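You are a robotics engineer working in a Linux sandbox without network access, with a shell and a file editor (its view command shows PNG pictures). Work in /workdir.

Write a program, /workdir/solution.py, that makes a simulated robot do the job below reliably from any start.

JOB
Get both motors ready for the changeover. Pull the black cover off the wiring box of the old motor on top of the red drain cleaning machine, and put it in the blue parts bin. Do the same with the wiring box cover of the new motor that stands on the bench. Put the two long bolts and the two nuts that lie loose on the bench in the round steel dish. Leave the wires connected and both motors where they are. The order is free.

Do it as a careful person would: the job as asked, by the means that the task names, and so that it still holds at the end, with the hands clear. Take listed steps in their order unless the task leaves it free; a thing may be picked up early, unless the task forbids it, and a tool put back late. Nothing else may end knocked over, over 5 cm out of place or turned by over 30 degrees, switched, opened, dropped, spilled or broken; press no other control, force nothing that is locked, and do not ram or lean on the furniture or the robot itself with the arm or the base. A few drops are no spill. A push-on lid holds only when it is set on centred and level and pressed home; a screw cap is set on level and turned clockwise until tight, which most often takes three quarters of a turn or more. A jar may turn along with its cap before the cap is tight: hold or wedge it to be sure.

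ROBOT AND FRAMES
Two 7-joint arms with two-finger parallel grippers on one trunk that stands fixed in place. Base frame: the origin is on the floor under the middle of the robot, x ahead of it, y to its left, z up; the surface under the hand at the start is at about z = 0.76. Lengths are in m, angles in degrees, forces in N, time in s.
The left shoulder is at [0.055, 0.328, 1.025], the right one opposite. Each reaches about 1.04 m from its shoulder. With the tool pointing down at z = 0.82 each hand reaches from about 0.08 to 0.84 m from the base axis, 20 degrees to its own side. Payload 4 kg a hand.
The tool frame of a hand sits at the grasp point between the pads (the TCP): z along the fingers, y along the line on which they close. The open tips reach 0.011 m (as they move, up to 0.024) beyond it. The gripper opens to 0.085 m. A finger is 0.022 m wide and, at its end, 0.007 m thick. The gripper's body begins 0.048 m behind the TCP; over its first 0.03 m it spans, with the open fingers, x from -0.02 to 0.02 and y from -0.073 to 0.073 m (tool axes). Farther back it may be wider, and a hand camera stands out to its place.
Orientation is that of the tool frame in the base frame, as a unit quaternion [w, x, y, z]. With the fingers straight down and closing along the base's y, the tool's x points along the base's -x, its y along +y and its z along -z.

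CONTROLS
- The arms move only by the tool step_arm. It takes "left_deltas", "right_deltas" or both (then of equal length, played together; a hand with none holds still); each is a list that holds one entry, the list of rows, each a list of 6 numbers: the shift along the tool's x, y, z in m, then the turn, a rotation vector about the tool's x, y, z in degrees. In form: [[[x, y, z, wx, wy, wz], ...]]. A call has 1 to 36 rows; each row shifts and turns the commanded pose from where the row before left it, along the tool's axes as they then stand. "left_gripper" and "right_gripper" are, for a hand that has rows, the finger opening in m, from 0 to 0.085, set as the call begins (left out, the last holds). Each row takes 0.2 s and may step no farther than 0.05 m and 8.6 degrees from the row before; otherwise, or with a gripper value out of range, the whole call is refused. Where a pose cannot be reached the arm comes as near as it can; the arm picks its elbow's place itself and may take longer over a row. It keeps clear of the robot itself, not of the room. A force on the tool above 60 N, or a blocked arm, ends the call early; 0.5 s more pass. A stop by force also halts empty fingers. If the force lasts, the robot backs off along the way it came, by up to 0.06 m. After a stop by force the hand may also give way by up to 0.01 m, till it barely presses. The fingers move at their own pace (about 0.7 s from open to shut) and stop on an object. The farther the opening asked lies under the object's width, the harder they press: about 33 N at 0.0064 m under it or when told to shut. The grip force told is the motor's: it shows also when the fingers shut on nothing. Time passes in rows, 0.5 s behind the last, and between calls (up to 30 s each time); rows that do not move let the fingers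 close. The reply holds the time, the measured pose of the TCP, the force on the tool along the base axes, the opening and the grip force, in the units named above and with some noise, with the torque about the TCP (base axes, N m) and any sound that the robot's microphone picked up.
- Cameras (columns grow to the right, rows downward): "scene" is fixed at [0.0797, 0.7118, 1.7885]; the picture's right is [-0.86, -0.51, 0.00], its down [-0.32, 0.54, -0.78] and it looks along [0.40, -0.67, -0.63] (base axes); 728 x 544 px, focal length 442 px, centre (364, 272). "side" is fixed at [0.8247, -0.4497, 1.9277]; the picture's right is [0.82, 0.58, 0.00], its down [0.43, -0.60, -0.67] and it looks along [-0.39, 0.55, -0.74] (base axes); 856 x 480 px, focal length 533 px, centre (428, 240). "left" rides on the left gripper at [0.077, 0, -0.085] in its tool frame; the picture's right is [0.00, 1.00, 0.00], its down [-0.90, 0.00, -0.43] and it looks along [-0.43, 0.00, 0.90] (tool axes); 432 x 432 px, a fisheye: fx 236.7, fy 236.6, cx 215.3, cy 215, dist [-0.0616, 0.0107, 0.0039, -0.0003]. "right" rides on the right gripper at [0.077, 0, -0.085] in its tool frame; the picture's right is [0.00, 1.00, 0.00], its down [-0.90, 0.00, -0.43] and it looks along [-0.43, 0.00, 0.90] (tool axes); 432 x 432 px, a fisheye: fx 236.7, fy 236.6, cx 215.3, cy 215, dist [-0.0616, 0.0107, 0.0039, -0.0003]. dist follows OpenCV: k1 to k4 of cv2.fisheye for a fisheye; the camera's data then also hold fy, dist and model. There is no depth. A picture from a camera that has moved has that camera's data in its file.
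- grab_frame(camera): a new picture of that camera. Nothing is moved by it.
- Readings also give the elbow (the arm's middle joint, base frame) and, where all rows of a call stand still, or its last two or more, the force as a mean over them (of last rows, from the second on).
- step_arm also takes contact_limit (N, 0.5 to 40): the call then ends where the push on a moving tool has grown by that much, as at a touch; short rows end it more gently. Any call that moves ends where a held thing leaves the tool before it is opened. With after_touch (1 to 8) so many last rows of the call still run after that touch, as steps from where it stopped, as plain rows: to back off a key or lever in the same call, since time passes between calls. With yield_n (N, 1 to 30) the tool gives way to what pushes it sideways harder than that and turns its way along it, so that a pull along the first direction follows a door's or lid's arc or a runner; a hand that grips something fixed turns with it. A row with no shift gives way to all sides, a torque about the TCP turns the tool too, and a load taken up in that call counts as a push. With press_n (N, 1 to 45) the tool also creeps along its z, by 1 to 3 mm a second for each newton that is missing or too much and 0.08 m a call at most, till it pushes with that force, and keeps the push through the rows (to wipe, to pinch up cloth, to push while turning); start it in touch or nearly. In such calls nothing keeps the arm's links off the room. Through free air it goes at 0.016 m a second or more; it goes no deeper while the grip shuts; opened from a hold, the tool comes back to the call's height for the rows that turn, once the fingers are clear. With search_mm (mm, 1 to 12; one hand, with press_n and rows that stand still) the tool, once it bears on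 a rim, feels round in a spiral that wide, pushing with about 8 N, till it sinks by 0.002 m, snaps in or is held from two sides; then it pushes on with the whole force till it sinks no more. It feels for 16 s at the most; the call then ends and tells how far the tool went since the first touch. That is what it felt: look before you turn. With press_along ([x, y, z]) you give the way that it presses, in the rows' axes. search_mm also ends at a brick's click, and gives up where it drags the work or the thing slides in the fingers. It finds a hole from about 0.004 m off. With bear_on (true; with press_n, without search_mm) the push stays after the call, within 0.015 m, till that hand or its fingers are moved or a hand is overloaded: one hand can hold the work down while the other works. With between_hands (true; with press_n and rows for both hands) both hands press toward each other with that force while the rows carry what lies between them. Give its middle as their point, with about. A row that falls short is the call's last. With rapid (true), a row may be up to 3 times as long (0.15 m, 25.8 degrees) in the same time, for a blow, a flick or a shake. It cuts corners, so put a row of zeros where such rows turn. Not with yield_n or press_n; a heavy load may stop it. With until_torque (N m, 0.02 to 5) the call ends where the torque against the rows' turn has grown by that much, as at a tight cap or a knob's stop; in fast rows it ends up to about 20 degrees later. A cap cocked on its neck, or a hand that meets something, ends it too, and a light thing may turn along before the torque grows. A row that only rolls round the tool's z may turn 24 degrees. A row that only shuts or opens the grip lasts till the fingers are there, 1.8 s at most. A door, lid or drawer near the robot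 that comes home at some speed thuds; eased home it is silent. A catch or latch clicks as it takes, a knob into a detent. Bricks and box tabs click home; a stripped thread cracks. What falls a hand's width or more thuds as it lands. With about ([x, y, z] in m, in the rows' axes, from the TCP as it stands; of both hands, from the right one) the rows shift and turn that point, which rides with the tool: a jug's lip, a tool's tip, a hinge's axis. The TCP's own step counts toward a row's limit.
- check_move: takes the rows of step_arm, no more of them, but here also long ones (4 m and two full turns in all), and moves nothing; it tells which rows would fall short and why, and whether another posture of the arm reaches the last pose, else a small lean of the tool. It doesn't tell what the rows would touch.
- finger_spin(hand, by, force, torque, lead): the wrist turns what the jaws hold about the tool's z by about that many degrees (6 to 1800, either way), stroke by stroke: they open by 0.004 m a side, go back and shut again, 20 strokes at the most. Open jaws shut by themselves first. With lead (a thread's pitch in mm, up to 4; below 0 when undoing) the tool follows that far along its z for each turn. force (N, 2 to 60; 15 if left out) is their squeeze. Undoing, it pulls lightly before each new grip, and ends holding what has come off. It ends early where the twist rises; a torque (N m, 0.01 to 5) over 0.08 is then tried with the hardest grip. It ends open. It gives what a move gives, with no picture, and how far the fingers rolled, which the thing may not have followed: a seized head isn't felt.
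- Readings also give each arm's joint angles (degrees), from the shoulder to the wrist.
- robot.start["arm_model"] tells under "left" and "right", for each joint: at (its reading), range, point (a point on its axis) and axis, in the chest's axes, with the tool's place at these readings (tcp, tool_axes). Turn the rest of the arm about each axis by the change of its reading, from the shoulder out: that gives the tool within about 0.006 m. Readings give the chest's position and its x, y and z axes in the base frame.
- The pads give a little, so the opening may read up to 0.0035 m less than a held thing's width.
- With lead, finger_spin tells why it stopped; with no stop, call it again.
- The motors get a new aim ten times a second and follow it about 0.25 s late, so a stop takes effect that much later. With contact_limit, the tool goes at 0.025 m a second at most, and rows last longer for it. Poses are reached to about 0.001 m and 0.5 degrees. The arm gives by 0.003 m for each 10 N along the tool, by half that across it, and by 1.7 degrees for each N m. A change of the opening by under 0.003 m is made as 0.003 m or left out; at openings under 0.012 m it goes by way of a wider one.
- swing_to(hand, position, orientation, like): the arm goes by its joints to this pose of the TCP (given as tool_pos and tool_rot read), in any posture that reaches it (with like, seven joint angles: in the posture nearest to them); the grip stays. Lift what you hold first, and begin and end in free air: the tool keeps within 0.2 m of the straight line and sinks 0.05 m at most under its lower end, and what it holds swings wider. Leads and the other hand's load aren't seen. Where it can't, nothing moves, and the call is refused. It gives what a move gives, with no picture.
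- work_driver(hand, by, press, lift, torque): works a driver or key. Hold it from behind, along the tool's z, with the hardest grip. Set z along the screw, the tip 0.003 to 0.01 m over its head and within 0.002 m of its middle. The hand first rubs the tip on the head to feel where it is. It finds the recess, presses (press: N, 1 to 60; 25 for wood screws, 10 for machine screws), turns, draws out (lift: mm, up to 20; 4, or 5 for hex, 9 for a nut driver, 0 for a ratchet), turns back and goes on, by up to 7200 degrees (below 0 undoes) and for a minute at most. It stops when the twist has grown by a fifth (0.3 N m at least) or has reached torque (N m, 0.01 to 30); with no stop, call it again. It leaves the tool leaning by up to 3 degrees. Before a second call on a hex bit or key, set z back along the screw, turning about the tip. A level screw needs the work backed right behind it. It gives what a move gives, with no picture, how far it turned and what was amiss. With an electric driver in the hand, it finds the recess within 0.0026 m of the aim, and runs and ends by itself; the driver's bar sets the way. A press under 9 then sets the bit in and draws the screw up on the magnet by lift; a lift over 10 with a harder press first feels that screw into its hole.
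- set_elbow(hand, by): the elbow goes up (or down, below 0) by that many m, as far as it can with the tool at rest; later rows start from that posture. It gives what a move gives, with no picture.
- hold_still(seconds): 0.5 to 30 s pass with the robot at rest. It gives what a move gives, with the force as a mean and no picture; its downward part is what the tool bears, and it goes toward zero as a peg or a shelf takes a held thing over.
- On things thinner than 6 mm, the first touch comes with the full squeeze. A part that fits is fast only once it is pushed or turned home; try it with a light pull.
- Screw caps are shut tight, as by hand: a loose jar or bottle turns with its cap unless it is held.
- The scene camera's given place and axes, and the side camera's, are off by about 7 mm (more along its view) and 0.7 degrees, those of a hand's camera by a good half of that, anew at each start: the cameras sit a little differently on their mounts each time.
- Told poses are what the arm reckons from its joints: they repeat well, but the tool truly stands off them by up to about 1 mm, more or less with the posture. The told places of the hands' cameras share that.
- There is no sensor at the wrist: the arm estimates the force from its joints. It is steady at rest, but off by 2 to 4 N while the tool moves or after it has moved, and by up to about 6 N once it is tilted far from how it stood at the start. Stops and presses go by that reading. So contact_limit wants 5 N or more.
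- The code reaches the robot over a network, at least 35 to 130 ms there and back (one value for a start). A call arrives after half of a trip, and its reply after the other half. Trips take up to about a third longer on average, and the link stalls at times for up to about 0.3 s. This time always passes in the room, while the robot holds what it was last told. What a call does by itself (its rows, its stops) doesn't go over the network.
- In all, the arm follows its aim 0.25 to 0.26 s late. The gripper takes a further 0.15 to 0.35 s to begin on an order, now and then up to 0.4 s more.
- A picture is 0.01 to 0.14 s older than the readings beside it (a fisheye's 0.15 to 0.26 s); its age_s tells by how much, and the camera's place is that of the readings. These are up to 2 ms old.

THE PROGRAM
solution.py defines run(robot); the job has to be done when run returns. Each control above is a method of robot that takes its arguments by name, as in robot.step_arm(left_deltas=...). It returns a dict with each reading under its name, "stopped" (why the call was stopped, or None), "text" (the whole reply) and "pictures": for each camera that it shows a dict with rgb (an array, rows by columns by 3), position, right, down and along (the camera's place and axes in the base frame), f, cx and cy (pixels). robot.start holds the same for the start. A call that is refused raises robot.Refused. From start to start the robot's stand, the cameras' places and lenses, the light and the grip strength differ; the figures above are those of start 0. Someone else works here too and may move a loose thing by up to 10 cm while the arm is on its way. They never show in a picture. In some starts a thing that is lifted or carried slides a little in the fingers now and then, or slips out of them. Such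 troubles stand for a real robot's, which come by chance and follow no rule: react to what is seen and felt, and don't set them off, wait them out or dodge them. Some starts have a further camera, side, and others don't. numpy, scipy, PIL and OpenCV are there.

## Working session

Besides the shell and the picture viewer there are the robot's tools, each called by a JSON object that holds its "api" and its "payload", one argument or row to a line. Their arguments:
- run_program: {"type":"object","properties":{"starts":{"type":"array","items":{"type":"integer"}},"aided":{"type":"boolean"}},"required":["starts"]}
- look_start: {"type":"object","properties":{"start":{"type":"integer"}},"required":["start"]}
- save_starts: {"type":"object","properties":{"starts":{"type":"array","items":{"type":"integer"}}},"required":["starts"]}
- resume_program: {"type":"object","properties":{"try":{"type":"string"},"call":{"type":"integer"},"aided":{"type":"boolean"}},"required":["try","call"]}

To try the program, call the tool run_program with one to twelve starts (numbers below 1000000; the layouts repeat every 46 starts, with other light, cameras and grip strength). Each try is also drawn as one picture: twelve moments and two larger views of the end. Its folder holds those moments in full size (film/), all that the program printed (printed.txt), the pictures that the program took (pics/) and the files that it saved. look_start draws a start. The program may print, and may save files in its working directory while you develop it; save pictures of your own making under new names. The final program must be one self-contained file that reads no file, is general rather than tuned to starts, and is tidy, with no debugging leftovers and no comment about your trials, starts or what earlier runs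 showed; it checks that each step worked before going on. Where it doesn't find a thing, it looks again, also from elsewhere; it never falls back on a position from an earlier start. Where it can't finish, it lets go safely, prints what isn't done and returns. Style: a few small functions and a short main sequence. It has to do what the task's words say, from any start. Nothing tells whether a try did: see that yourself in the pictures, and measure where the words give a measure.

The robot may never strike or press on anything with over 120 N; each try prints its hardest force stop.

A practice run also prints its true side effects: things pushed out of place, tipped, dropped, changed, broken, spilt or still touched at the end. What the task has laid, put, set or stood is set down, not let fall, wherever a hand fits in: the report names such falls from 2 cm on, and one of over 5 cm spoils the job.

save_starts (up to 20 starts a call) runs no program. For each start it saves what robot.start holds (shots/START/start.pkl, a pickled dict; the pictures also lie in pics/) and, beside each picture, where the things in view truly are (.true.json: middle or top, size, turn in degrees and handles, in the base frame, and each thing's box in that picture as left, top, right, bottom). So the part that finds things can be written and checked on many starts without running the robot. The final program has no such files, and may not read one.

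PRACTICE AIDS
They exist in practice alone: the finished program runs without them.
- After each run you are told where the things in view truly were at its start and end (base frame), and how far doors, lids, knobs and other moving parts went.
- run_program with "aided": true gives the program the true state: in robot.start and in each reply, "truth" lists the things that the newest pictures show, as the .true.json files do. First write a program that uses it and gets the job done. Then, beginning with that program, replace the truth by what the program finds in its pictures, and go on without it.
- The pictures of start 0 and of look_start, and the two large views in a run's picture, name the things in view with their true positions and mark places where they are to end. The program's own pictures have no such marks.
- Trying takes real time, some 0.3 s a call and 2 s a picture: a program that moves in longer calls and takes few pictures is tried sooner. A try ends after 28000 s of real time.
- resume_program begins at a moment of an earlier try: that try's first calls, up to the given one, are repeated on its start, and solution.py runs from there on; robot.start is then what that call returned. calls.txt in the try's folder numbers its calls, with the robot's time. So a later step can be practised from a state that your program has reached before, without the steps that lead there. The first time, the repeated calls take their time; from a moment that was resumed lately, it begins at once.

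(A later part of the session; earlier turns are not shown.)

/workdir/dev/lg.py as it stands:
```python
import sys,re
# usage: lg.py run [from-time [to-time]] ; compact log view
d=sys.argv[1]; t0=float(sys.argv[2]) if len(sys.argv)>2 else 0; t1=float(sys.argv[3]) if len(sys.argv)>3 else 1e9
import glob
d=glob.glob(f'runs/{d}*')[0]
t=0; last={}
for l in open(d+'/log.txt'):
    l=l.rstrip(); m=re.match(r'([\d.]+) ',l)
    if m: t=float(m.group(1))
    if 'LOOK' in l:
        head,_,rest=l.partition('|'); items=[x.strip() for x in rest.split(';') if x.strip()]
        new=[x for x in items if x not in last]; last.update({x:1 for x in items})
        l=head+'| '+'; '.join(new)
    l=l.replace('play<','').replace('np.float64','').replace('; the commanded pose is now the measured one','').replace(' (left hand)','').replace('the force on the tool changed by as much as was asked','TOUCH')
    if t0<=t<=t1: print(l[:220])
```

{"api": "run_program", "payload": {
  "starts": [15,26,27],
  "aided": true
}}

```text
start 15: the program ran to its end; ended at 311 s after 198 calls; force stops 0; side effects: bolt was let fall 4 cm into its place; picture: runs/031_start15/film.png
truly, at the start (base frame, m): bolt bin top [0.37, 0.2, 0.764], turned -90.0 degrees; bolt middle [0.33, 0.02, 0.769], turned -90.0 degrees; steel parts dish middle [0.34, -0.12, 0.777], turned -90.0 degrees; bolt middle [0.41, 0.03, 0.769], turned -90.0 degrees; nut middle [0.48, -0.01, 0.764], turned -90.0 degrees; nut middle [0.47, -0.1, 0.764], turned -90.0 degrees; new motor direction switch middle [0.354, -0.32, 0.909], turned to -0.0 degrees (shut -24.0, open 24.0); new motor reset button middle [0.416, -0.236, 0.885], slid to -0.0 (shut 0.0, open 0.003); new motor box cover middle [0.318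, -0.325, 0.862], turned -90.0 degrees; new motor middle [0.412, -0.329, 0.838], turned -90.0 degrees; new motor pulley middle [0.43, -0.459, 0.835], turned to 0.0 degrees (shut 0.0, open 360.0); bolt bin middle [0.37, 0.2, 0.822], turned -90.0 degrees; machine cord middle [0.617, -0.299, 0.846]; old motor hose barb middle [0.7, 0.161, 1.211], turned to -0.0 degrees (shut 0.0, open 3.0); old motor box cover middle [0.686, 0.107, 1.261], turned -96.0 degrees; front motor bolt middle [0.723, 0.102, 1.157], turned -96.0 degrees
truly, at the end (base frame, m): bolt bin top [0.37, 0.2, 0.764], turned -90.0 degrees; bolt middle [0.371, -0.172, 0.767], turned -139.0 degrees; steel parts dish middle [0.34, -0.12, 0.777], turned -91.0 degrees; bolt middle [0.285, -0.077, 0.769], turned -131.0 degrees; nut middle [0.366, -0.121, 0.775], turned -63.0 degrees; nut middle [0.358, -0.047, 0.764], turned 165.0 degrees; bolt bin middle [0.37, 0.2, 0.822], turned -90.0 degrees; new motor direction switch middle [0.354, -0.32, 0.909], turned to 0.0 degrees (shut -24.0, open 24.0); new motor pulley middle [0.43, -0.459, 0.835], turned to -0.0 degrees (shut 0.0, open 360.0); new motor box cover middle [0.318, -0.325, 0.862], turned -90.0 degrees; nut driver middle [0.3, -0.61, 0.775], turned -90.0 degrees; new motor middle [0.412, -0.329, 0.838], turned -90.0 degrees; old motor hose barb middle [0.7, 0.161, 1.211], turned to -0.0 degrees (shut 0.0, open 3.0); front motor bolt middle [0.723, 0.102, 1.157], turned -96.0 degrees; old motor box cover middle [0.686, 0.107, 1.261], turned -96.0 degrees; new motor reset button middle [0.416, -0.236, 0.885], slid to -0.0 (shut 0.0, open 0.003)
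truly, parts that move: new motor direction switch turns from -24 (shut) to 24 (open) degrees: -0 at the start, -0 to -0 on the way, 0 at the end; new motor reset button slides from 0 (shut) to 3 (open) mm: -0 at the start, -0 to -0 on the way, -0 at the end; new motor pulley turns from 0 (shut) to 360 (open) degrees: 0 at the start, 0 to 0 on the way, -0 at the end; old motor hose barb turns from 0 (shut) to 3 (open) degrees: -0 at the start, -0 to -0 on the way, -0 at the end; old motor direction switch turns from -24 (shut) to 24 (open) degrees: 0 at the start, 0 to 0 on the way, 0 at the end; old motor reset button slides from 0 (shut) to 3 (open) mm: -0 at the start, -0 to -0 on the way, -0 at the end; pliers handle turns from 0 (shut) to 28 (open) degrees: 0 at the start, 0 to 0 on the way, 0 at the end; folding handle turns from 0 (shut) to 180 (open) degrees: -0 at the start, -0 to -0 on the way, -0 at the end
PLACED bolt [ 0.378 -0.18 ] 0.04
PLACED nut [ 0.357 -0.049] 0.001
PLACED bolt [ 0.286 -0.077] 0.001
PLACED nut [ 0.411 -0.105] 0.032
Thing(kind='dish', x=np.float64(0.3404421423557071), y=np.float64(-0.11943002923010575), yaw=0.0) [('bolt', [0.371, -0.172, 0.767], -139.0), ('bolt', [0.285, -0.077, 0.769], -131.0), ('nut', [0.411, -0.104, 0.764], -51.0), ('nut', [0.358, -0.047, 0.764], 165.0)]
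nut: it is no longer there
bolt: the hand cannot get there
bolt: it is no longer there
nut: it is no longer there
bolt: the hand cannot get there
bolt: it is no longer there
nut: it is no longer there
bolt: the hand cannot get there
bolt: it is no longer there
{'bolt': 0, 'nut': 1}

start 26: the program ran to its end; ended at 365 s after 234 calls; force stops 0; side effects: none; picture: runs/031_start26/film.png
truly, at the start (base frame, m): bolt bin top [0.42, 0.3, 0.764], turned -90.0 degrees; bolt middle [0.38, 0.12, 0.769], turned -90.0 degrees; steel parts dish middle [0.39, -0.02, 0.777], turned -90.0 degrees; bolt middle [0.46, 0.13, 0.769], turned -90.0 degrees; nut middle [0.53, 0.09, 0.764], turned -90.0 degrees; nut middle [0.52, 0.0, 0.764], turned -90.0 degrees; new motor direction switch middle [0.404, -0.22, 0.909], turned to -0.0 degrees (shut -24.0, open 24.0); new motor box cover middle [0.368, -0.225, 0.862], turned -90.0 degrees; new motor pulley middle [0.48, -0.359, 0.835], turned to 0.0 degrees (shut 0.0, open 360.0); new motor reset button middle [0.466, -0.136, 0.885], slid to -0.0 (shut 0.0, open 0.003); new motor middle [0.462, -0.229, 0.838], turned -90.0 degrees; bolt bin middle [0.42, 0.3, 0.822], turned -90.0 degrees; nut driver middle [0.35, -0.51, 0.775], turned -90.0 degrees; old motor box cover middle [0.736, 0.207, 1.261], turned -96.0 degrees; front motor bolt middle [0.773, 0.202, 1.157], turned -96.0 degrees; machine cord middle [0.667, -0.199, 0.846]
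truly, at the end (base frame, m): bolt bin top [0.42, 0.3, 0.764], turned -90.0 degrees; bolt middle [0.438, -0.063, 0.767], turned -128.0 degrees; steel parts dish middle [0.39, -0.02, 0.777], turned -90.0 degrees; bolt middle [0.323, 0.007, 0.769], turned -114.0 degrees; nut middle [0.388, 0.05, 0.764], turned -147.0 degrees; nut middle [0.41, -0.002, 0.775], turned -34.0 degrees; bolt bin middle [0.42, 0.3, 0.822], turned -90.0 degrees; nut driver middle [0.35, -0.51, 0.775], turned -90.0 degrees; new motor pulley middle [0.48, -0.359, 0.835], turned to -0.0 degrees (shut 0.0, open 360.0); new motor direction switch middle [0.404, -0.22, 0.909], turned to -0.0 degrees (shut -24.0, open 24.0); old motor box cover middle [0.736, 0.207, 1.261], turned -96.0 degrees; new motor box cover middle [0.368, -0.225, 0.862], turned -90.0 degrees; cord gland middle [0.753, 0.145, 1.245], turned -53.0 degrees; new motor reset button middle [0.465, -0.136, 0.885], slid to -0.0 (shut 0.0, open 0.003); air hose end middle [0.63, 0.511, 0.765], turned 103.0 degrees
truly, parts that move: new motor direction switch turns from -24 (shut) to 24 (open) degrees: -0 at the start, -0 to -0 on the way, -0 at the end; new motor pulley turns from 0 (shut) to 360 (open) degrees: 0 at the start, 0 to 0 on the way, -0 at the end; new motor reset button slides from 0 (shut) to 3 (open) mm: -0 at the start, -0 to -0 on the way, -0 at the end; old motor direction switch turns from -24 (shut) to 24 (open) degrees: 0 at the start, 0 to 0 on the way, 0 at the end; motor plate turns from 0 (shut) to 0 (open) degrees: -0 at the start, -0 to -0 on the way, -0 at the end; guard clip bar turns from 0 (shut) to 0 (open) degrees: -0 at the start, -0 to -0 on the way, -0 at the end; pliers handle turns from 0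 (shut) to 28 (open) degrees: 0 at the start, 0 to 0 on the way, 0 at the end; folding handle turns from 0 (shut) to 180 (open) degrees: -0 at the start, -0 to -0 on the way, -0 at the end
PLACED bolt [ 0.446 -0.07 ] 0.025
PLACED nut [0.454 0.012] 0.001
PLACED bolt [0.323 0.007] 0.001
PLACED nut [0.388 0.051] 0.002
Thing(kind='dish', x=np.float64(0.39124726266220017), y=np.float64(-0.02073095085086284), yaw=0.0) [('bolt', [0.438, -0.063, 0.767], -128.0), ('bolt', [0.323, 0.007, 0.769], -114.0), ('nut', [0.388, 0.05, 0.764], -147.0), ('nut', [0.456, 0.014, 0.764], -32.0)]
bolt: the hand cannot get there
bolt: it is no longer there
bolt: the hand cannot get there
bolt: it is no longer there
bolt: the hand cannot get there
bolt: it is no longer there
nut: it is no longer there
nut: it is no longer there
nut: it is no longer there
{'bolt': 0, 'nut': 1}

start 27: the program ran to its end; ended at 543 s after 334 calls; force stops 0; side effects: spare reset was pressed out of turn; picture: runs/031_start27/film.png
truly, at the start (base frame, m): bolt bin top [0.47, 0.25, 0.764], turned -90.0 degrees; bolt middle [0.43, 0.07, 0.769], turned -90.0 degrees; steel parts dish middle [0.44, -0.07, 0.777], turned -90.0 degrees; bolt middle [0.51, 0.08, 0.769], turned -90.0 degrees; nut middle [0.58, 0.04, 0.764], turned -90.0 degrees; nut middle [0.57, -0.05, 0.764], turned -90.0 degrees; new motor direction switch middle [0.454, -0.27, 0.909], turned to -0.0 degrees (shut -24.0, open 24.0); new motor box cover middle [0.418, -0.275, 0.862], turned -90.0 degrees; new motor reset button middle [0.516, -0.186, 0.885], slid to -0.0 (shut 0.0, open 0.003); new motor middle [0.512, -0.279, 0.838], turned -90.0 degrees; new motor pulley middle [0.53, -0.409, 0.835], turned to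 0.0 degrees (shut 0.0, open 360.0); bolt bin middle [0.47, 0.25, 0.822], turned -90.0 degrees; nut driver middle [0.4, -0.56, 0.775], turned -90.0 degrees
truly, at the end (base frame, m): bolt bin top [0.47, 0.25, 0.764], turned -90.0 degrees; bolt middle [0.513, -0.053, 0.769], turned -76.0 degrees; steel parts dish middle [0.44, -0.07, 0.777], turned -90.0 degrees; bolt middle [0.386, -0.03, 0.769], turned -126.0 degrees; nut middle [0.461, -0.051, 0.775], turned -135.0 degrees; nut middle [0.456, -0.002, 0.764], turned 168.0 degrees; bolt bin middle [0.47, 0.25, 0.822], turned -90.0 degrees; nut driver middle [0.4, -0.56, 0.775], turned -90.0 degrees; new motor pulley middle [0.52, -0.41, 0.835], turned to -0.0 degrees (shut 0.0, open 360.0); new motor direction switch middle [0.471, -0.259, 0.909], turned to 0.0 degrees (shut -24.0, open 24.0); front motor bolt middle [0.823, 0.152, 1.157], turned -96.0 degrees; old motor box cover middle [0.786, 0.157, 1.261], turned -96.0 degrees; new motor box cover middle [0.436, -0.258, 0.862], turned -101.0 degrees; cord gland middle [0.803, 0.095, 1.245], turned -53.0 degrees
truly, parts that move: new motor direction switch turns from -24 (shut) to 24 (open) degrees: -0 at the start, -0 to -0 on the way, 0 at the end; new motor reset button slides from 0 (shut) to 3 (open) mm: -0 at the start, -0 to -0 on the way, -0 at the end; new motor pulley turns from 0 (shut) to 360 (open) degrees: 0 at the start, 0 to 0 on the way, -0 at the end; old motor direction switch turns from -24 (shut) to 24 (open) degrees: 0 at the start, 0 to 0 on the way, 0 at the end; pliers handle turns from 0 (shut) to 28 (open) degrees: 0 at the start, 0 to 0 on the way, 0 at the end; new motor hose barb turns from 0 (shut) to 3 (open) degrees: -0 at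 the start, -0 to -0 on the way, -0 at the end; folding handle turns from 0 (shut) to 180 (open) degrees: -0 at the start, -0 to -0 on the way, -0 at the end; guard clip bar turns from 0 (shut) to 0 (open) degrees: -0 at the start, -0 to -0 on the way, -0 at the end
PLACED bolt [ 0.512 -0.053] 0.002
PLACED nut [ 0.456 -0.002] 0.0
PLACED bolt [ 0.385 -0.032] 0.001
PLACED nut [ 0.486 -0.131] 0.035
Thing(kind='dish', x=np.float64(0.44414442991579806), y=np.float64(-0.071865864676824), yaw=0.0) [('bolt', [0.513, -0.053, 0.769], -76.0), ('bolt', [0.386, -0.03, 0.769], -126.0), ('nut', [0.487, -0.131, 0.764], -112.0), ('nut', [0.456, -0.002, 0.764], 168.0)]
bolt: the hand cannot get there
bolt: it is no longer there
bolt: the hand cannot get there
bolt: it is no longer there
bolt: the hand cannot get there
bolt: it is no longer there
nut: the hand cannot get there
nut: it had to be slid clear first
nut: a move fell short
parts: a move fell short
bolt: the hand cannot get there
bolt: it is no longer there
bolt: the hand cannot get there
bolt: it is no longer there
bolt: the hand cannot get there
bolt: it is no longer there
bolt: the hand cannot get there
bolt: it is no longer there
bolt: the hand cannot get there
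bolt: it is no longer there
bolt: the hand cannot get there
bolt: it is no longer there
nut: it is no longer there
nut: the hand cannot get there
nut: it had to be slid clear first
nut: it is no longer there
nut: it is no longer there
bolt: the hand cannot get there
nut: it is no longer there
{'bolt': 0, 'nut': 1}
```

```bash
cd /workdir; python3 dev/lg.py 031_start26 | grep -A400 "PRINT Thing" | grep -E "PRINT|LOOK|parts \[|    (bolt|nut) " | cut -c1-200 | head -60
```

```text
PRINT Thing(kind='dish', x=(0.39124726266220017), y=(-0.02073095085086284), yaw=0.0) [('bolt', [0.438, -0.063, 0.767], -128.0), ('bolt', [0.323, 0.007, 0.769], -114.0), ('nut', [0.388, 0.05, 0.764], -
    LOOK p013 views<surveys<loose_parts<stow_parts<tried<persist | nut [0.388, 0.05, 0.764] -147.0/0
    bolt [  0.4443   0.0297 133.5045] [0.96 0.45 0.28 0.45 0.07 0.45 0.1  0.45 0.89 0.04]
    nut [  0.4585   0.0131 263.8838] [0.82 0.44 0.45 1.   0.9  0.77 0.78 0.83]
    bolt [   0.3228    0.0036 -112.5225] [0.95 0.45 0.99 0.45 0.95 0.45 0.86 0.45 0.85 0.73]
    bolt [0.3704 0.0485 8.0624] [0.45 0.01 0.45 0.05 0.45 0.34 0.45 1.   0.05 0.97]
    nut [   0.388     0.0534 -108.3424] [0.34 0.91 0.6  0.35 0.34 0.63 0.84 0.35]
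    bolt [ 0.2744  0.0131 96.6585] [0.83 0.01 0.85 0.01 0.87 0.04 1.   0.04 0.19 0.11]
    nut [ 0.2733  0.0344 22.8113] [ 0.69  0.71  0.85  0.25  0.09  0.04 -0.01  0.72]
    parts [('nut', (0.4585), (0.0131), 264), ('bolt', (0.3228), (0.0036), -113)]
    LOOK p014 pick_part<tried<stow_parts<tried<persist | 
    bolt [  0.4662   0.0004 110.8435] [ 0.09  0.45 -0.01  0.45  0.34  0.45  1.    0.45  0.05  1.  ]
    nut [   0.4585    0.0159 -177.7284] [0.45 1.   1.   0.88 0.7  0.88 0.97 0.45]
    bolt [  0.4019   0.0363 -65.3595] [0.   0.97 0.14 0.15 0.   0.   0.   0.   0.97 0.  ]
    nut [  0.3892   0.0524 132.3925] [ 0.01  1.    0.97  0.91  0.45  0.11  0.   -0.  ]
    parts [('nut', (0.4585), (0.0159), -178)]
    LOOK p015 put_part<tried<deliver<stow_parts<tried<persist | nut [0.367, -0.044, 0.812] -34.0/0
    LOOK p016 views<surveys<loose_parts<stow_parts<tried<persist | nut [0.41, -0.002, 0.775] -34.0/0
    bolt [ 0.3222  0.0026 64.6426] [0.45 0.8  0.45 0.96 0.45 0.99 0.45 1.   0.62 0.96]
    bolt [  0.3719   0.05   182.6276] [0.97 0.45 0.51 0.45 0.06 0.45 0.   0.45 0.84 0.02]
    nut [  0.3878   0.0536 165.2586] [0.61 0.36 0.33 0.65 0.98 0.37 0.33 0.96]
    parts [('bolt', (0.3222), (0.0026), 65)]
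PRINT bolt: the hand cannot get there
    LOOK p017 pick_part<tried<stow_parts<tried<persist | 
    bolt [   0.3438    0.051  -125.5654] [0.05 0.45 0.05 0.45 0.09 0.42 0.74 0.3  0.01 1.  ]
    nut [ 0.3325  0.0348 32.1817] [0.   0.   0.   0.38 1.   0.98 0.24 0.02]
    parts []
PRINT bolt: it is no longer there
    LOOK p018 views<surveys<loose_parts<stow_parts<tried<persist | 
    bolt [   0.3702    0.049  -174.6556] [0.98 0.45 0.32 0.45 0.05 0.45 0.02 0.45 0.95 0.03]
    nut [ 0.3879  0.0531 71.9767] [0.33 0.65 0.81 0.34 0.33 0.84 0.58 0.33]
    bolt [ 0.3232  0.0031 65.8591] [0.45 0.89 0.45 1.   0.45 0.99 0.45 0.94 0.73 0.82]
    bolt [  0.2741   0.0279 -89.6386] [0.23 1.   0.08 1.   0.06 0.89 0.06 0.83 0.11 0.06]
    nut [ 0.2739  0.0361 65.3782] [0.62 0.54 0.55 0.71 0.12 0.03 0.03 0.03]
    parts [('bolt', (0.3232), (0.0031), 66)]
PRINT bolt: the hand cannot get there
    LOOK p019 pick_part<tried<stow_parts<tried<persist | 
    bolt [   0.3439    0.0502 -124.562 ] [0.09 0.45 0.05 0.45 0.08 0.34 0.69 0.3  0.05 0.94]
    nut [ 0.3268  0.0307 23.2002] [0.45 0.25 0.   0.15 0.16 0.13 0.43 1.  ]
    parts []
PRINT bolt: it is no longer there
    LOOK p020 views<surveys<loose_parts<stow_parts<tried<persist | 
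    bolt [ 0.3225  0.0032 67.7208] [0.45 0.91 0.45 1.   0.45 0.96 0.45 0.94 0.72 0.89]
    bolt [ 0.3702  0.048  10.9708] [0.45 0.01 0.45 0.06 0.45 0.31 0.45 1.   0.02 1.  ]
    nut [ 0.388   0.0534 72.7829] [0.35 0.68 0.9  0.37 0.35 0.91 0.6  0.37]
    bolt [   0.4613   -0.0423 -114.0982] [0.45 0.08 0.45 0.06 0.43 0.19 0.3  0.11 0.06 0.45]
    nut [ 0.4614 -0.0515 12.4331] [ 0.04  0.04  0.09  0.45  0.44  0.28  0.45 -0.02]
    bolt [  0.2741   0.0252 100.8025] [0.76 0.03 0.88 0.06 0.99 0.07 1.   0.04 0.47 0.05]
    nut [  0.2736   0.0411 111.9467] [ 0.04  0.62  0.5   0.55  0.66 -0.01  0.01 -0.01]
    parts [('bolt', (0.3225), (0.0032), 68)]
PRINT bolt: the hand cannot get there
    LOOK p021 pick_part<tried<stow_parts<tried<persist | 
    bolt [   0.342     0.0517 -122.6981] [0.08 0.06 0.07 0.45 0.1  0.45 0.69 0.3  0.09 1.  ]
    nut [ 0.3264  0.0305 20.5635] [0.45 0.15 0.   0.15 0.12 0.15 0.51 1.  ]
    parts []
PRINT bolt: it is no longer there
    LOOK p022 views<surveys<loose_parts<stow_parts<tried<persist | 
    bolt [ 0.3227  0.0043 68.0298] [0.45 0.89 0.45 0.96 0.45 0.99 0.45 0.89 0.71 0.77]
    bolt [   0.3703    0.0489 -169.687 ] [0.99 0.45 0.31 0.45 0.04 0.45 0.   0.45 0.96 0.04]
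    nut [  0.3882   0.0541 -20.386 ] [0.98 0.3  0.3  0.9  0.5  0.31 0.31 0.59]
```

```bash
cd /workdir; ls; ls dev; wc -l dev/see.py dev/act.py; cat dev/mk.sh dev/final.sh
```

```text
dev
pics
runs
shots
solution.py
start0
summ.py
v
a1.py
a10.py
a2.py
a3.py
a4.py
a5.py
a6.py
a7.py
a8.py
a9.py
act.py
act_old.py
act_v2.py
act_v3.py
act_v4.py
b1.py
b2.py
b3.py
b4.py
b5.py
b6.py
b7.py
b8.py
b9.py
c1.py
c2.py
c3.py
c4.py
c5.py
c6.py
c7.py
c8.py
core.py
d1.py
d2.py
d3.py
e1.py
e2.py
e3.py
e4.py
e5.py
e6.py
e7.py
f1.py
f2.py
f3.py
f4.py
f5.py
fallback1.py
final.sh
hook.py
hook_truth.py
lg.py
lib.py
mk.sh
see.py
see_v2.py
see_v3.py
see_v4.py
show.py
t1.py
t2.py
t3.py
t4.py
t5.py
ut.py
x1.py
x2.py
x3.py
x4.py
x5.py
x6.py
x7.py
  457 dev/see.py
  553 dev/act.py
 1010 total
cd /workdir; cat dev/see.py dev/act.py dev/hook.py "$@" > solution.py && python3 -c "import solution" && rm -rf log.txt __pycache__
cd /workdir; cat dev/see.py dev/act.py | grep -v '^ *note(' | grep -v '# DEV$' > solution.py && python3 -c "import solution" && rm -rf __pycache__; grep -n "note" solution.py; wc solution.py
```

```bash
cd /workdir; cat dev/see.py
```

```text
"""Takes both wiring box covers to the parts bin, and the loose bolts and nuts to the dish."""
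import itertools
from collections import namedtuple

import cv2
import numpy as np
from scipy import ndimage
from scipy.spatial.transform import Rotation

BENCH = 0.76
X, Y, Z = np.eye(3)
OPEN = 0.085
SHOULDER, REACH = np.array([0.055, 0.328, 1.025]), 0.85  # of the left arm, with its fingers down

Pose = namedtuple("Pose", "pos rot")
Thing = namedtuple("Thing", "kind x y yaw")


# ---------------------------------------------------------------- geometry

def unit(v):
    v = np.asarray(v, float)
    return v / (np.linalg.norm(v, axis=-1, keepdims=True) + 1e-12)


def turn(axis, degrees):
    return Rotation.from_rotvec(np.multiply.outer(np.radians(degrees), axis)).as_matrix()


def angle_between(a, b):
    return np.degrees(Rotation.from_matrix(a.T @ b).magnitude())


def carried(pose, points):
    """Points given in the pose's own frame, in the base frame."""
    return pose.pos + np.asarray(points) @ pose.rot.T


def compose(outer, inner):
    return Pose(carried(outer, inner.pos), outer.rot @ inner.rot)


def inverse(pose):
    return Pose(-pose.pos @ pose.rot, pose.rot.T)


def shifted(pose, by):
    return Pose(pose.pos + by, pose.rot)


def on_bench(places):
    return np.c_[places[:, :2], np.full(len(places), BENCH)]


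def placed(thing):
    return Pose(np.array([thing.x, thing.y, BENCH]), turn(Z, thing.yaw))


def block(low, high, count=2):
    """A grid of points that fills a box."""
    return np.array(list(itertools.product(*np.linspace(low, high, count).T)))


def outline(*corners, count=8):
    """Points along a polyline, each with the line's direction there."""
    corners = np.array(corners, float)
    share = (np.arange(count)[:, None] + 0.5) / count
    return np.concatenate([np.stack([a + share * (b - a), np.tile(unit(b - a), (count, 1))], 1)
                           for a, b in zip(corners, corners[1:])])


def arc(centre, u, v, degrees):
    return outline(*(centre + np.outer(np.cos(np.radians(degrees)), u) + np.outer(np.sin(np.radians(degrees)), v)),
                   count=1)


def moved(edges, pos, rot):
    """An outline at one pose or at each of many."""
    out = (edges.reshape(-1, 3) @ np.swapaxes(rot, -1, -2)).reshape(rot.shape[:-2] + edges.shape)
    out[..., 0, :] += pos[..., None, :]
    return out


def meets(eye, lines, boxes):
    """Which sight lines meet any of the boxes; x, y and z run along the first of three axes."""
    eye, per_metre, met = np.float32(eye), np.ascontiguousarray(1 / (lines + 1e-9), np.float32), False
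    for low, high in np.float32(boxes)[..., None, None]:
        a, b = (low - eye) * per_metre, (high - eye) * per_metre
        met = met | (np.minimum(a, b).max(0, initial=0) < np.maximum(a, b).min(0))
    return met


def best_fit(score, guess, spread, tries=1200, rounds=9):
    """Coarse-to-fine random search; score(candidates, scale) gets a scale that falls from 1."""
    rng = np.random.default_rng(0)
    best = np.atleast_2d(np.array(guess, float))
    for scale in 0.55 ** np.arange(rounds):
        seeds = best[rng.integers(len(best), size=tries)]
        batch = np.vstack([best, seeds + rng.uniform(-1, 1, seeds.shape) * spread * scale])
        marks = score(batch, scale)
        best = batch[np.argsort(-marks)[:max(6, int(40 * scale))]]
    return best[0], marks.max()


# ---------------------------------------------------------------- shapes, each in its own frame

# A cover's x runs along its length, its y across it and its z out of its face, where its origin is.
COVER_HALF = np.array([0.0595, 0.04, 0.0])
COVER_DEPTH = 0.007
CORNERS = np.array([[1, 1, 0], [1, -1, 0], [-1, -1, 0], [-1, 1, 0], [1, 1, 0]])
COVER_EDGES = outline(*(COVER_HALF - [0.001, 0.0015, 0]) * CORNERS, count=24)
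COVER_FACE = np.stack([outline(*(COVER_HALF - inset) * CORNERS)[:, 0] for inset in np.arange(0.005, 0.016, 0.002)], 1)
COVER_LEAN = turn(Y, 12) @ np.column_stack([Y, -Z, -X])
COVER_ON_MOTOR = Pose(np.array([0.0, 0.0, 0.103]), COVER_LEAN)
COVER_ON_MACHINE = Pose(np.array([0.0, 0.0, 0.501]), turn(X, 13) @ COVER_LEAN)
TUBE_RADIUS = 0.014
MACHINE_TUBES = np.concatenate([
    outline([-0.038, 0.2, 0.018], [-0.038, -0.18, 0.018], count=24),
    outline([-0.038, -0.2, 0.06], [-0.038, -0.148, 0.555], count=24),
    outline([-0.038, -0.1, 0.37], [-0.038, 0.09, 0.414], count=24),
    outline([-0.02, 0.168, 0.018], [0.112, 0.168, 0.018], [0.114, 0.132, 0.24], count=12)])

BIN_FLOOR = 0.004
DISH_RADIUS, DISH_RIM, DISH_FLOOR = 0.059, 0.034, 0.011
DISH_EDGES = arc([0, 0, DISH_RIM], DISH_RADIUS * X, DISH_RADIUS * Y, np.arange(0, 361, 6))

# Each thing as boxes, given by their lowest and highest corner.
BOXES = {"bin": [([-0.118, 0.068, 0], [0.117, 0.076, 0.125]), ([-0.118, -0.076, 0], [0.117, -0.068, 0.125]),
                 ([0.107, -0.075, 0], [0.117, 0.075, 0.125]), ([-0.114, -0.075, 0], [-0.108, 0.075, 0.066]),
                 ([-0.113, -0.072, 0], [0.113, 0.072, BIN_FLOOR])],
         "motor": [([0.003, -0.057, 0.1], [0.06, 0.057, 0.137]), ([-0.005, -0.057, 0.064], [0.05, 0.057, 0.1]),
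                   ([0.097, -0.14, 0.06], [0.127, -0.085, 0.09])]
         + [([0.112 - x, -0.084, 0.075 - z], [0.112 + x, 0.086, 0.075 + z])
            for x, z in ((0.07, 0.022), (0.052, 0.052), (0.022, 0.07))],
         "machine": [([-0.055, -0.22, 0], [0.3, 0.21, 0.58]), ([-0.09, -0.32, 0], [0, -0.1, 0.4])],
         "dish": [([-x, -y, 0], [x, y, DISH_RIM]) for x, y in 0.062 * turn(Z, np.arange(9, 90, 12))[:, :2, 0]],
         "cover": [(-COVER_HALF - COVER_DEPTH * Z, COVER_HALF)],
         "bolt": [([-0.029, -0.01, 0], [0.029, 0.01, 0.017])],
         "nut": [([-0.009, -0.009, 0], [0.009, 0.009, 0.008])]}


def flank(inside, outside, along):
    """Three points on a part's edge and three on the bench beside them."""
    return [[np.add(point, share * np.array(along)) for share in (-1, 0, 1)] for point in (inside, outside)]


PART_SHAPES = {
    "bolt": np.array([flank([x, s * 0.0015, 0.009], [x, s * 0.011, 0.009], 0.005 * X)
                      for x in (-0.02, -0.007, 0.007, 0.02) for s in (-1, 1)]
                     + [flank([s * 0.025, 0, 0.009], [s * 0.037, 0, 0.009], 0.0015 * Y) for s in (-1, 1)]),
    "nut": np.array([flank([0.006, 0, 0.006], [0.014, 0, 0.004], 0.002 * Y) @ turn(Z, a) for a in range(0, 360, 45)])}


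def room(points, things):
    """The least room between any of the points and any of the things, taken as solid down to the bench."""
    gaps = [1.0]
    for thing in things:
        local = carried(inverse(placed(thing)), points)
        gaps += [np.maximum([*low[:2], -1] - local, local - high).max(1).min()
                 for low, high in BOXES[thing.kind] if high[2] > BIN_FLOOR]
    return min(gaps)


def tip_reach(width):
    """How far the finger tips stand beyond the TCP at an opening."""
    return np.sqrt(0.057 ** 2 - (width / 2 - 0.005) ** 2) - 0.033


def hand_blocks(width):
    """The gripper, wrist and camera as boxes in the tool frame."""
    half, tip = width / 2, tip_reach(width)
    return [([-0.011, half, tip - 0.038], [0.011, half + 0.011, tip]),
            ([-0.011, -half - 0.011, tip - 0.038], [0.011, -half, tip]),
            ([-0.02, half - 0.004, tip - 0.06], [0.02, half + 0.033, tip - 0.036]),
            ([-0.02, -half - 0.033, tip - 0.06], [0.02, -half + 0.004, tip - 0.036]),
            ([-0.02, -0.074, -0.09], [0.02, 0.074, -0.044]),
            ([-0.038, -0.038, -0.3], [0.038, 0.038, -0.095]),
            ([-0.052, -0.018, -0.115], [-0.03, 0.018, -0.08]),
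            ([0.035, -0.008, -0.12], [0.068, 0.008, -0.1]),
            ([0.066, -0.016, -0.108], [0.092, 0.016, -0.081]),
            ([0.035, -0.046, -0.168], [0.072, 0.046, -0.138])]


# ---------------------------------------------------------------- seeing

def sample(image, at):
    flat = at.reshape(-1, at.shape[-2], 2).astype(np.float32)
    return cv2.remap(image, flat, None, cv2.INTER_LINEAR).reshape(at.shape[:-1] + image.shape[2:])


def seen_mean(values, seen):
    """The mean of what can be seen, marked down where that is little."""
    return (values * seen).sum(-1) / (0.85 * seen.sum(-1) + 0.15 * seen.shape[-1])


def ramp(value, low, high):
    return np.clip((value - low) / (high - low), 0, 1).astype(np.float32)


class View:
    """A hand camera's picture, with what each pixel is like and where it looks."""

    def __init__(self, picture, tool, width, mount, held=None):
        self.cam, self.tool = picture, tool
        self.axes = np.array([picture["right"], picture["down"], picture["along"]], float)
        self.eye = picture["position"] + tool.rot @ mount
        log = np.log(cv2.GaussianBlur(picture["rgb"].astype(np.float32), (0, 0), 0.6) + 10)
        self.light, self.warm = log.mean(2), log[..., 0] - log[..., 2]
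        rows, cols = np.indices(self.light.shape)
        u, v = (cols - picture["cx"]) / picture["f"], (rows - picture["cy"]) / picture["fy"]
        off_axis = np.interp(np.hypot(u, v), self.bent(np.linspace(0, 1.5, 100)), np.linspace(0, 1.5, 100))
        self.sight = unit(np.dstack([u, v, np.hypot(u, v) / np.tan(off_axis + 1e-9) + 1e-9])) @ self.axes
        self.free = self.free_of_hand = np.float32(np.hypot(u, v) < 1) * ~self.shows(tool, hand_blocks(width)[:5], 0.002)
        if held is not None:
            self.free = self.free * ~self.shows(compose(tool, held), BOXES["cover"], 0.008)
        self.red = ramp(log[..., 0] - log[..., 1], 0.45, 0.7) * self.free
        self.blue = ramp(-self.warm, 0.1, 0.5) * ramp(log[..., 2] - log[..., 1], 0.1, 0.3) * self.free
        plain = (self.free > 0) & (self.red == 0)
        self.wood_warm = np.percentile(self.warm[plain], 80)
        wood_light = np.median(self.light[plain & (self.warm > 0.8 * self.wood_warm)])
        self.wood = ramp(self.warm / self.wood_warm, 0.4, 0.75) * (1 - self.red) * self.free
        self.dark = ramp(wood_light - self.light, 0.55, 0.95) * (1 - self.blue) * (1 - self.red) * self.free
        self.metal = (1 - self.wood) * (1 - self.blue) * (1 - self.red) * (1 - self.dark) * self.free

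    def shows(self, pose, boxes, margin):
        """The mask of the pixels that look at boxes given in a pose's frame."""
        eye = carried(inverse(pose), self.eye)[:, None, None]
        return meets(eye, np.moveaxis(self.sight @ pose.rot, 2, 0), np.add(boxes, [[-margin], [margin]]))

    def without(self, things):
        """The mask of the pixels that show neither the hand nor any of the things."""
        free = self.free
        for thing in things:
            free = free * ~self.shows(placed(thing), BOXES[thing.kind], 0.013 if thing.kind == "motor" else 0.004)
        return free

    def bent(self, angle):
        return angle * np.polyval([*self.cam["dist"][::-1], 1], angle ** 2)

    def pixels(self, points):
        x, y, z = np.moveaxis((points - self.eye) @ self.axes.T, -1, 0)
        r = np.hypot(x, y) + 1e-9
        k = self.bent(np.minimum(np.arctan2(r, z), 1.5)) / r
        return np.stack([self.cam["cx"] + self.cam["f"] * k * x, self.cam["cy"] + self.cam["fy"] * k * y], -1)

    def sides(self, edges, gap):
        """The pixels to the left and to the right of each edge point."""
        at = self.pixels(edges[..., 0, :])
        across = gap * unit(self.pixels(edges[..., 0, :] + 1e-3 * edges[..., 1, :]) - at)[..., ::-1] * [-1, 1]
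        return at - across, at + across

    def steps(self, image, edges, gap, free=None):
        """The image's step across each edge point, from its left to its right, and whether that can be seen."""
        left, right = self.sides(edges, gap)
        free = self.free if free is None else free
        return sample(image, right) - sample(image, left), sample(free, left) * sample(free, right)

    def plan(self, height, cell):
        """A grid of level points below the camera, and where each is in the picture."""
        span = 1.5 * (self.eye[2] - BENCH - height)
        xs, ys = (np.arange(c - span, c + span, cell) for c in self.eye[:2])
        points = np.stack(np.broadcast_arrays(xs[:, None], ys, BENCH + height), -1)
        return points, self.pixels(points)


def camera_offset(view):
    """How far the camera truly sits from its told place, judged by the open finger pads."""
    edges, signs = [], []
    for s in (-1, 1):
        strip = [[0.0097, s * y, z] for y, z in ((0.0505, -0.003), (0.0505, -0.0253), (0.045, -0.0253), (0.045, 0.0097))]
        rim = [[0.0097, s * 0.0505, 0.0097], [0.0097, s * 0.0425, 0.0097], [-0.0097, s * 0.0425, 0.0097],
               [-0.0097, s * 0.0425, -0.008]]
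        edges += [outline(*strip), outline(*rim)]
        signs += [s] * 48
    edges = np.concatenate(edges)

    def score(offsets, scale):
        at = moved(edges, view.tool.pos - offsets @ view.tool.rot.T, np.tile(view.tool.rot, (len(offsets), 1, 1)))
        return np.tanh(view.steps(view.light, at, max(1, 4 * scale))[0] * signs / 0.7).mean(1)

    return best_fit(score, np.zeros(3), 0.01)[0]


def disc(radius):
    rows, cols = np.indices((2 * radius + 1,) * 2) - radius
    return np.uint8(np.hypot(rows, cols) <= radius)


def fit_boxes(view, kind, inside, outside):
    """Fits a thing so that the sight lines through one mask meet its boxes and those through the other pass by."""
    rng, picked = np.random.default_rng(0), []
    for own, other in ((inside, outside), (outside, inside)):
        weight = (own / (5 + ndimage.distance_transform_edt(~other)) ** 2).ravel() + 1e-12
        picked.append(rng.choice(own.size, 200, p=weight / weight.sum()))
    lines = view.sight.reshape(-1, 3)[np.concatenate(picked)]

    def score(places, scale):
        rot = turn(Z, places[:, 2])
        met = meets(((view.eye - on_bench(places))[:, None] @ rot).T, (lines @ rot).T, BOXES[kind])
        return (met.T == (np.arange(400) < 200)).mean(1)

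    middle, line = np.mean(BOXES[kind], (0, 1)), view.sight[inside].mean(0)
    guess = view.eye + line * (BENCH + middle[2] - view.eye[2]) / line[2] - middle
    place, mark = best_fit(score, [*guess[:2], 0], [0.06, 0.06, 90], rounds=10)
    return Thing(kind, *place), mark


def find_silhouette(view, things, kind, core, body, least, least_seen=0.7):
    """The best fit of a thing to the wide patches of its main colour on the bench that no other thing accounts for."""
    wood, steep = (view.wood > 0.6) & (view.dark < 0.3), view.sight[..., 2] < -0.5
    ahead = view.eye[0] + (BENCH - view.eye[2]) * view.sight[..., 0] / np.minimum(view.sight[..., 2], -0.5)
    front = np.percentile(ahead[ndimage.binary_opening(wood, disc(3)) & steep], 0.5)
    free = view.without(thing for thing in things if thing.kind != kind)
    core, body = (cv2.morphologyEx(np.uint8((colour * free > 0.5) & steep & (ahead > front)), cv2.MORPH_OPEN, disc(4))
                  for colour in (core, body))
    labels, count = ndimage.label(core)
    fits = []
    for patch in (labels == i + 1 for i in range(count) if (labels == i + 1).sum() > 700):
        near = ndimage.distance_transform_edt(~patch) < 0.4 * np.sqrt(patch.sum())
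        thing, mark = fit_boxes(view, kind, (body > 0) & near, wood)
        tops = np.concatenate([block([*low[:2], high[2]], high) for low, high in BOXES[kind]])
        seen = sample(view.free, view.pixels(carried(placed(thing), tops))).mean()
        fill = np.average(body, weights=free * view.shows(placed(thing), BOXES[kind], 0) + 1e-9)
        note(kind, np.array(thing[1:]), mark, seen, fill)
        if mark > least and seen > least_seen and fill > 0.55:
            fits.append((mark * patch.sum(), thing))
    return max(fits)[1] if fits else None


def find_bin(view, things):
    return find_silhouette(view, things, "bin", view.blue, view.blue, 0.9, 0.55)


def find_motor(view, things):
    return find_silhouette(view, things, "motor", view.dark, view.dark + view.metal, 0.72)


def find_machine(view, things):
    soft = {}

    def score(poses, scale):
        red = soft.setdefault(scale, cv2.GaussianBlur(view.red, (0, 0), max(1.5, 14 * scale)))
        tubes = moved(MACHINE_TUBES, on_bench(poses), turn(Z, poses[:, 2]))
        middle = tubes[..., 0, :]
        aside = (1.5 + 4 * scale) * TUBE_RADIUS * unit(np.cross(middle - view.eye, tubes[..., 1, :]))
        on, left, right = (sample(red, view.pixels(middle + s * aside)) for s in (0, -1, 1))
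        return (on - (left ** 2 + right ** 2) / 2).mean(1)

    pose, mark = best_fit(score, [0.75, 0.1, 0], [0.25, 0.4, 30], tries=2000, rounds=11)
    note("machine", pose, mark)
    return Thing("machine", *pose) if mark > 0.4 else None


def fit_cover(view, guess, spread):
    """Fits a crisp outline round a plain face; spread is in the cover's frame, three shifts and three turns."""
    layers = {}
    for blur in (1, 2, 3):
        soft = cv2.GaussianBlur(np.float32(view.cam["rgb"]), (0, 0), blur)
        slope = np.sqrt(np.sum(np.square(np.gradient(soft, axis=(0, 1))), (0, 3)))
        steepest = cv2.dilate(slope, disc(int(1.5 * blur + 1))) + 3 / blur
        layers[blur] = soft, steepest, (slope / steepest) ** 2 * view.free_of_hand

    def poses(changes):
        turns = Rotation.from_rotvec(changes[..., 3:], degrees=True).as_matrix()
        return Pose(carried(guess, changes[..., :3]), guess.rot @ turns)

    def score(changes, scale):
        soft, steepest, crisp = layers[max(1, round(3 * scale ** 0.7))]
        pos, rot = poses(changes)
        left, right = view.sides(moved(COVER_EDGES, pos, rot), 0.5)
        step = np.linalg.norm(sample(soft, right) - sample(soft, left), axis=-1) / (sample(steepest, left) + 1e-6)
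        face = view.pixels(pos[:, None] + COVER_FACE.reshape(-1, 3) @ rot.transpose(0, 2, 1))
        marred = sample(crisp, face).reshape(-1, *COVER_FACE.shape[:2]).max(2).mean(1)
        far = 2 * np.linalg.norm(changes[:, :3], axis=1)
        return seen_mean(np.minimum(step, 1) ** 2, sample(view.free_of_hand, left)) - marred - far

    change, mark = best_fit(score, np.zeros(6), np.array(spread), tries=1500, rounds=10)
    note("cover", change, mark)
    return poses(change), mark


def find_cover(view, things):
    """The pose of a cover that lies on the bench, flat or leaning on something."""
    flat = find_silhouette(view, [thing for thing in things if thing.kind != "dish"], "cover", view.dark, view.dark, 0.75)
    if not flat:
        return None
    fits = (fit_cover(view, shifted(placed(flat), height * Z), [0.015, 0.015, 0.01, tilt, tilt, 15])
            for height, tilt in ((COVER_DEPTH, 3), (0.02, 35), (DISH_RIM + COVER_DEPTH, 10)))
    cover, mark = max(fits, key=lambda fit: fit[1])
    return cover if mark > 0.3 else None


def is_plain(view, cover):
    """Whether a plain face is to be seen at a cover's pose, and not the wires behind it."""
    detail = np.abs(cv2.GaussianBlur(view.light, (0, 0), 2) - cv2.GaussianBlur(view.light, (0, 0), 6))
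    return sample(detail, view.pixels(carried(cover, block(-0.8 * COVER_HALF, 0.8 * COVER_HALF, 12)))).mean() < 0.11


def find_dish(view, things):
    points, at = view.plan(DISH_RIM, 0.004)
    free = sample(view.free, at)

    def share(image, kernel):
        total, seen = (cv2.filter2D(values, -1, kernel / kernel.sum()) for values in (sample(image, at), free))
        return total / (0.85 * seen + 0.15)

    match = share(view.metal + 0.5 * view.dark, disc(13)) * share(view.wood, disc(20) - np.pad(disc(16), 4))

    def score(places, scale):
        edges = moved(DISH_EDGES, on_bench(places), np.tile(np.eye(3), (len(places), 1, 1)))
        step, seen = view.steps(view.warm, edges, max(1.2, 5 * scale))
        return seen_mean(np.tanh(2 * step / view.wood_warm), seen)

    place, mark = best_fit(score, points.reshape(-1, 3)[match.argmax(), :2], 0.015, tries=300)
    note("dish", place, (round(float(mark), 2), round(float(match.max()), 2)))
    return Thing("dish", *place, 0.0) if mark > 0.42 and match.max() > 0.5 else None


def find_parts(view, things):
    """The bolts and nuts that lie on the bench."""
    free = view.without(things)
    points, at = view.plan(0.007, 0.002)
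    warm = sample(view.warm, at)
    ground = cv2.medianBlur(np.uint8(np.clip(warm, 0, 1.2) * 200), 25) / np.float32(200)
    pale = cv2.GaussianBlur((ground - warm) * sample(free * (1 - view.dark - view.blue), at), (0, 0), 2)
    peaks = (pale == cv2.dilate(pale, disc(5))) & (pale > 0.2 * ground) & (ground > 0.3 * view.wood_warm)
    peaks &= np.linalg.norm(points - SHOULDER, axis=2) < REACH
    found = []
    for place in points[peaks][np.argsort(-pale[peaks])[:24], :2]:
        if room(on_bench(place[None]), found) > 0.004:
            found += fit_part(view, free, "bolt", place) or fit_part(view, free, "nut", place)
    return found


def fit_part(view, free, kind, place):
    """Fits a part near a place, by how much less warm it is than the wood on each of its open sides."""
    shape = PART_SHAPES[kind]
    layers = np.dstack([view.warm, 1 - view.dark - view.blue, free, view.free - free])

    def contrasts(poses):
        points = shape.reshape(-1, 3) @ turn(Z, poses[:, 2]).transpose(0, 2, 1)
        values = sample(layers, view.pixels(points + on_bench(poses)[:, None]))
        (warm, ground), (steel, lit), (seen, bare), (_, hidden) = \
            values.reshape(-1, *shape.shape[:3], 4).mean(3).transpose(3, 2, 0, 1)
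        contrast = np.minimum((ground * np.minimum(1, 2 * lit) - warm) / np.maximum(ground, 0.4 * view.wood_warm), 1)
        return np.where(hidden > 0.3, 0.45, contrast * bare) * seen * np.minimum(1, 1.5 * steel.mean(1, keepdims=True))

    def score(poses, scale):
        contrast = contrasts(poses)
        return contrast.mean(1) + 0.5 * contrast.min(1)

    reach = shape[:, 0, :, 0].max()
    pose, _ = best_fit(score, [*place, 0], [reach, reach, 180], tries=int(5e4 * reach), rounds=8)
    contrast = contrasts(pose[None])[0]
    note(kind, pose, contrast.round(2))
    there = room(on_bench(place[None]), [Thing(kind, *pose)]) < 0.004
    return [Thing(kind, *pose)] if there and contrast.mean() > 0.55 and contrast.min() > 0.4 else []
```

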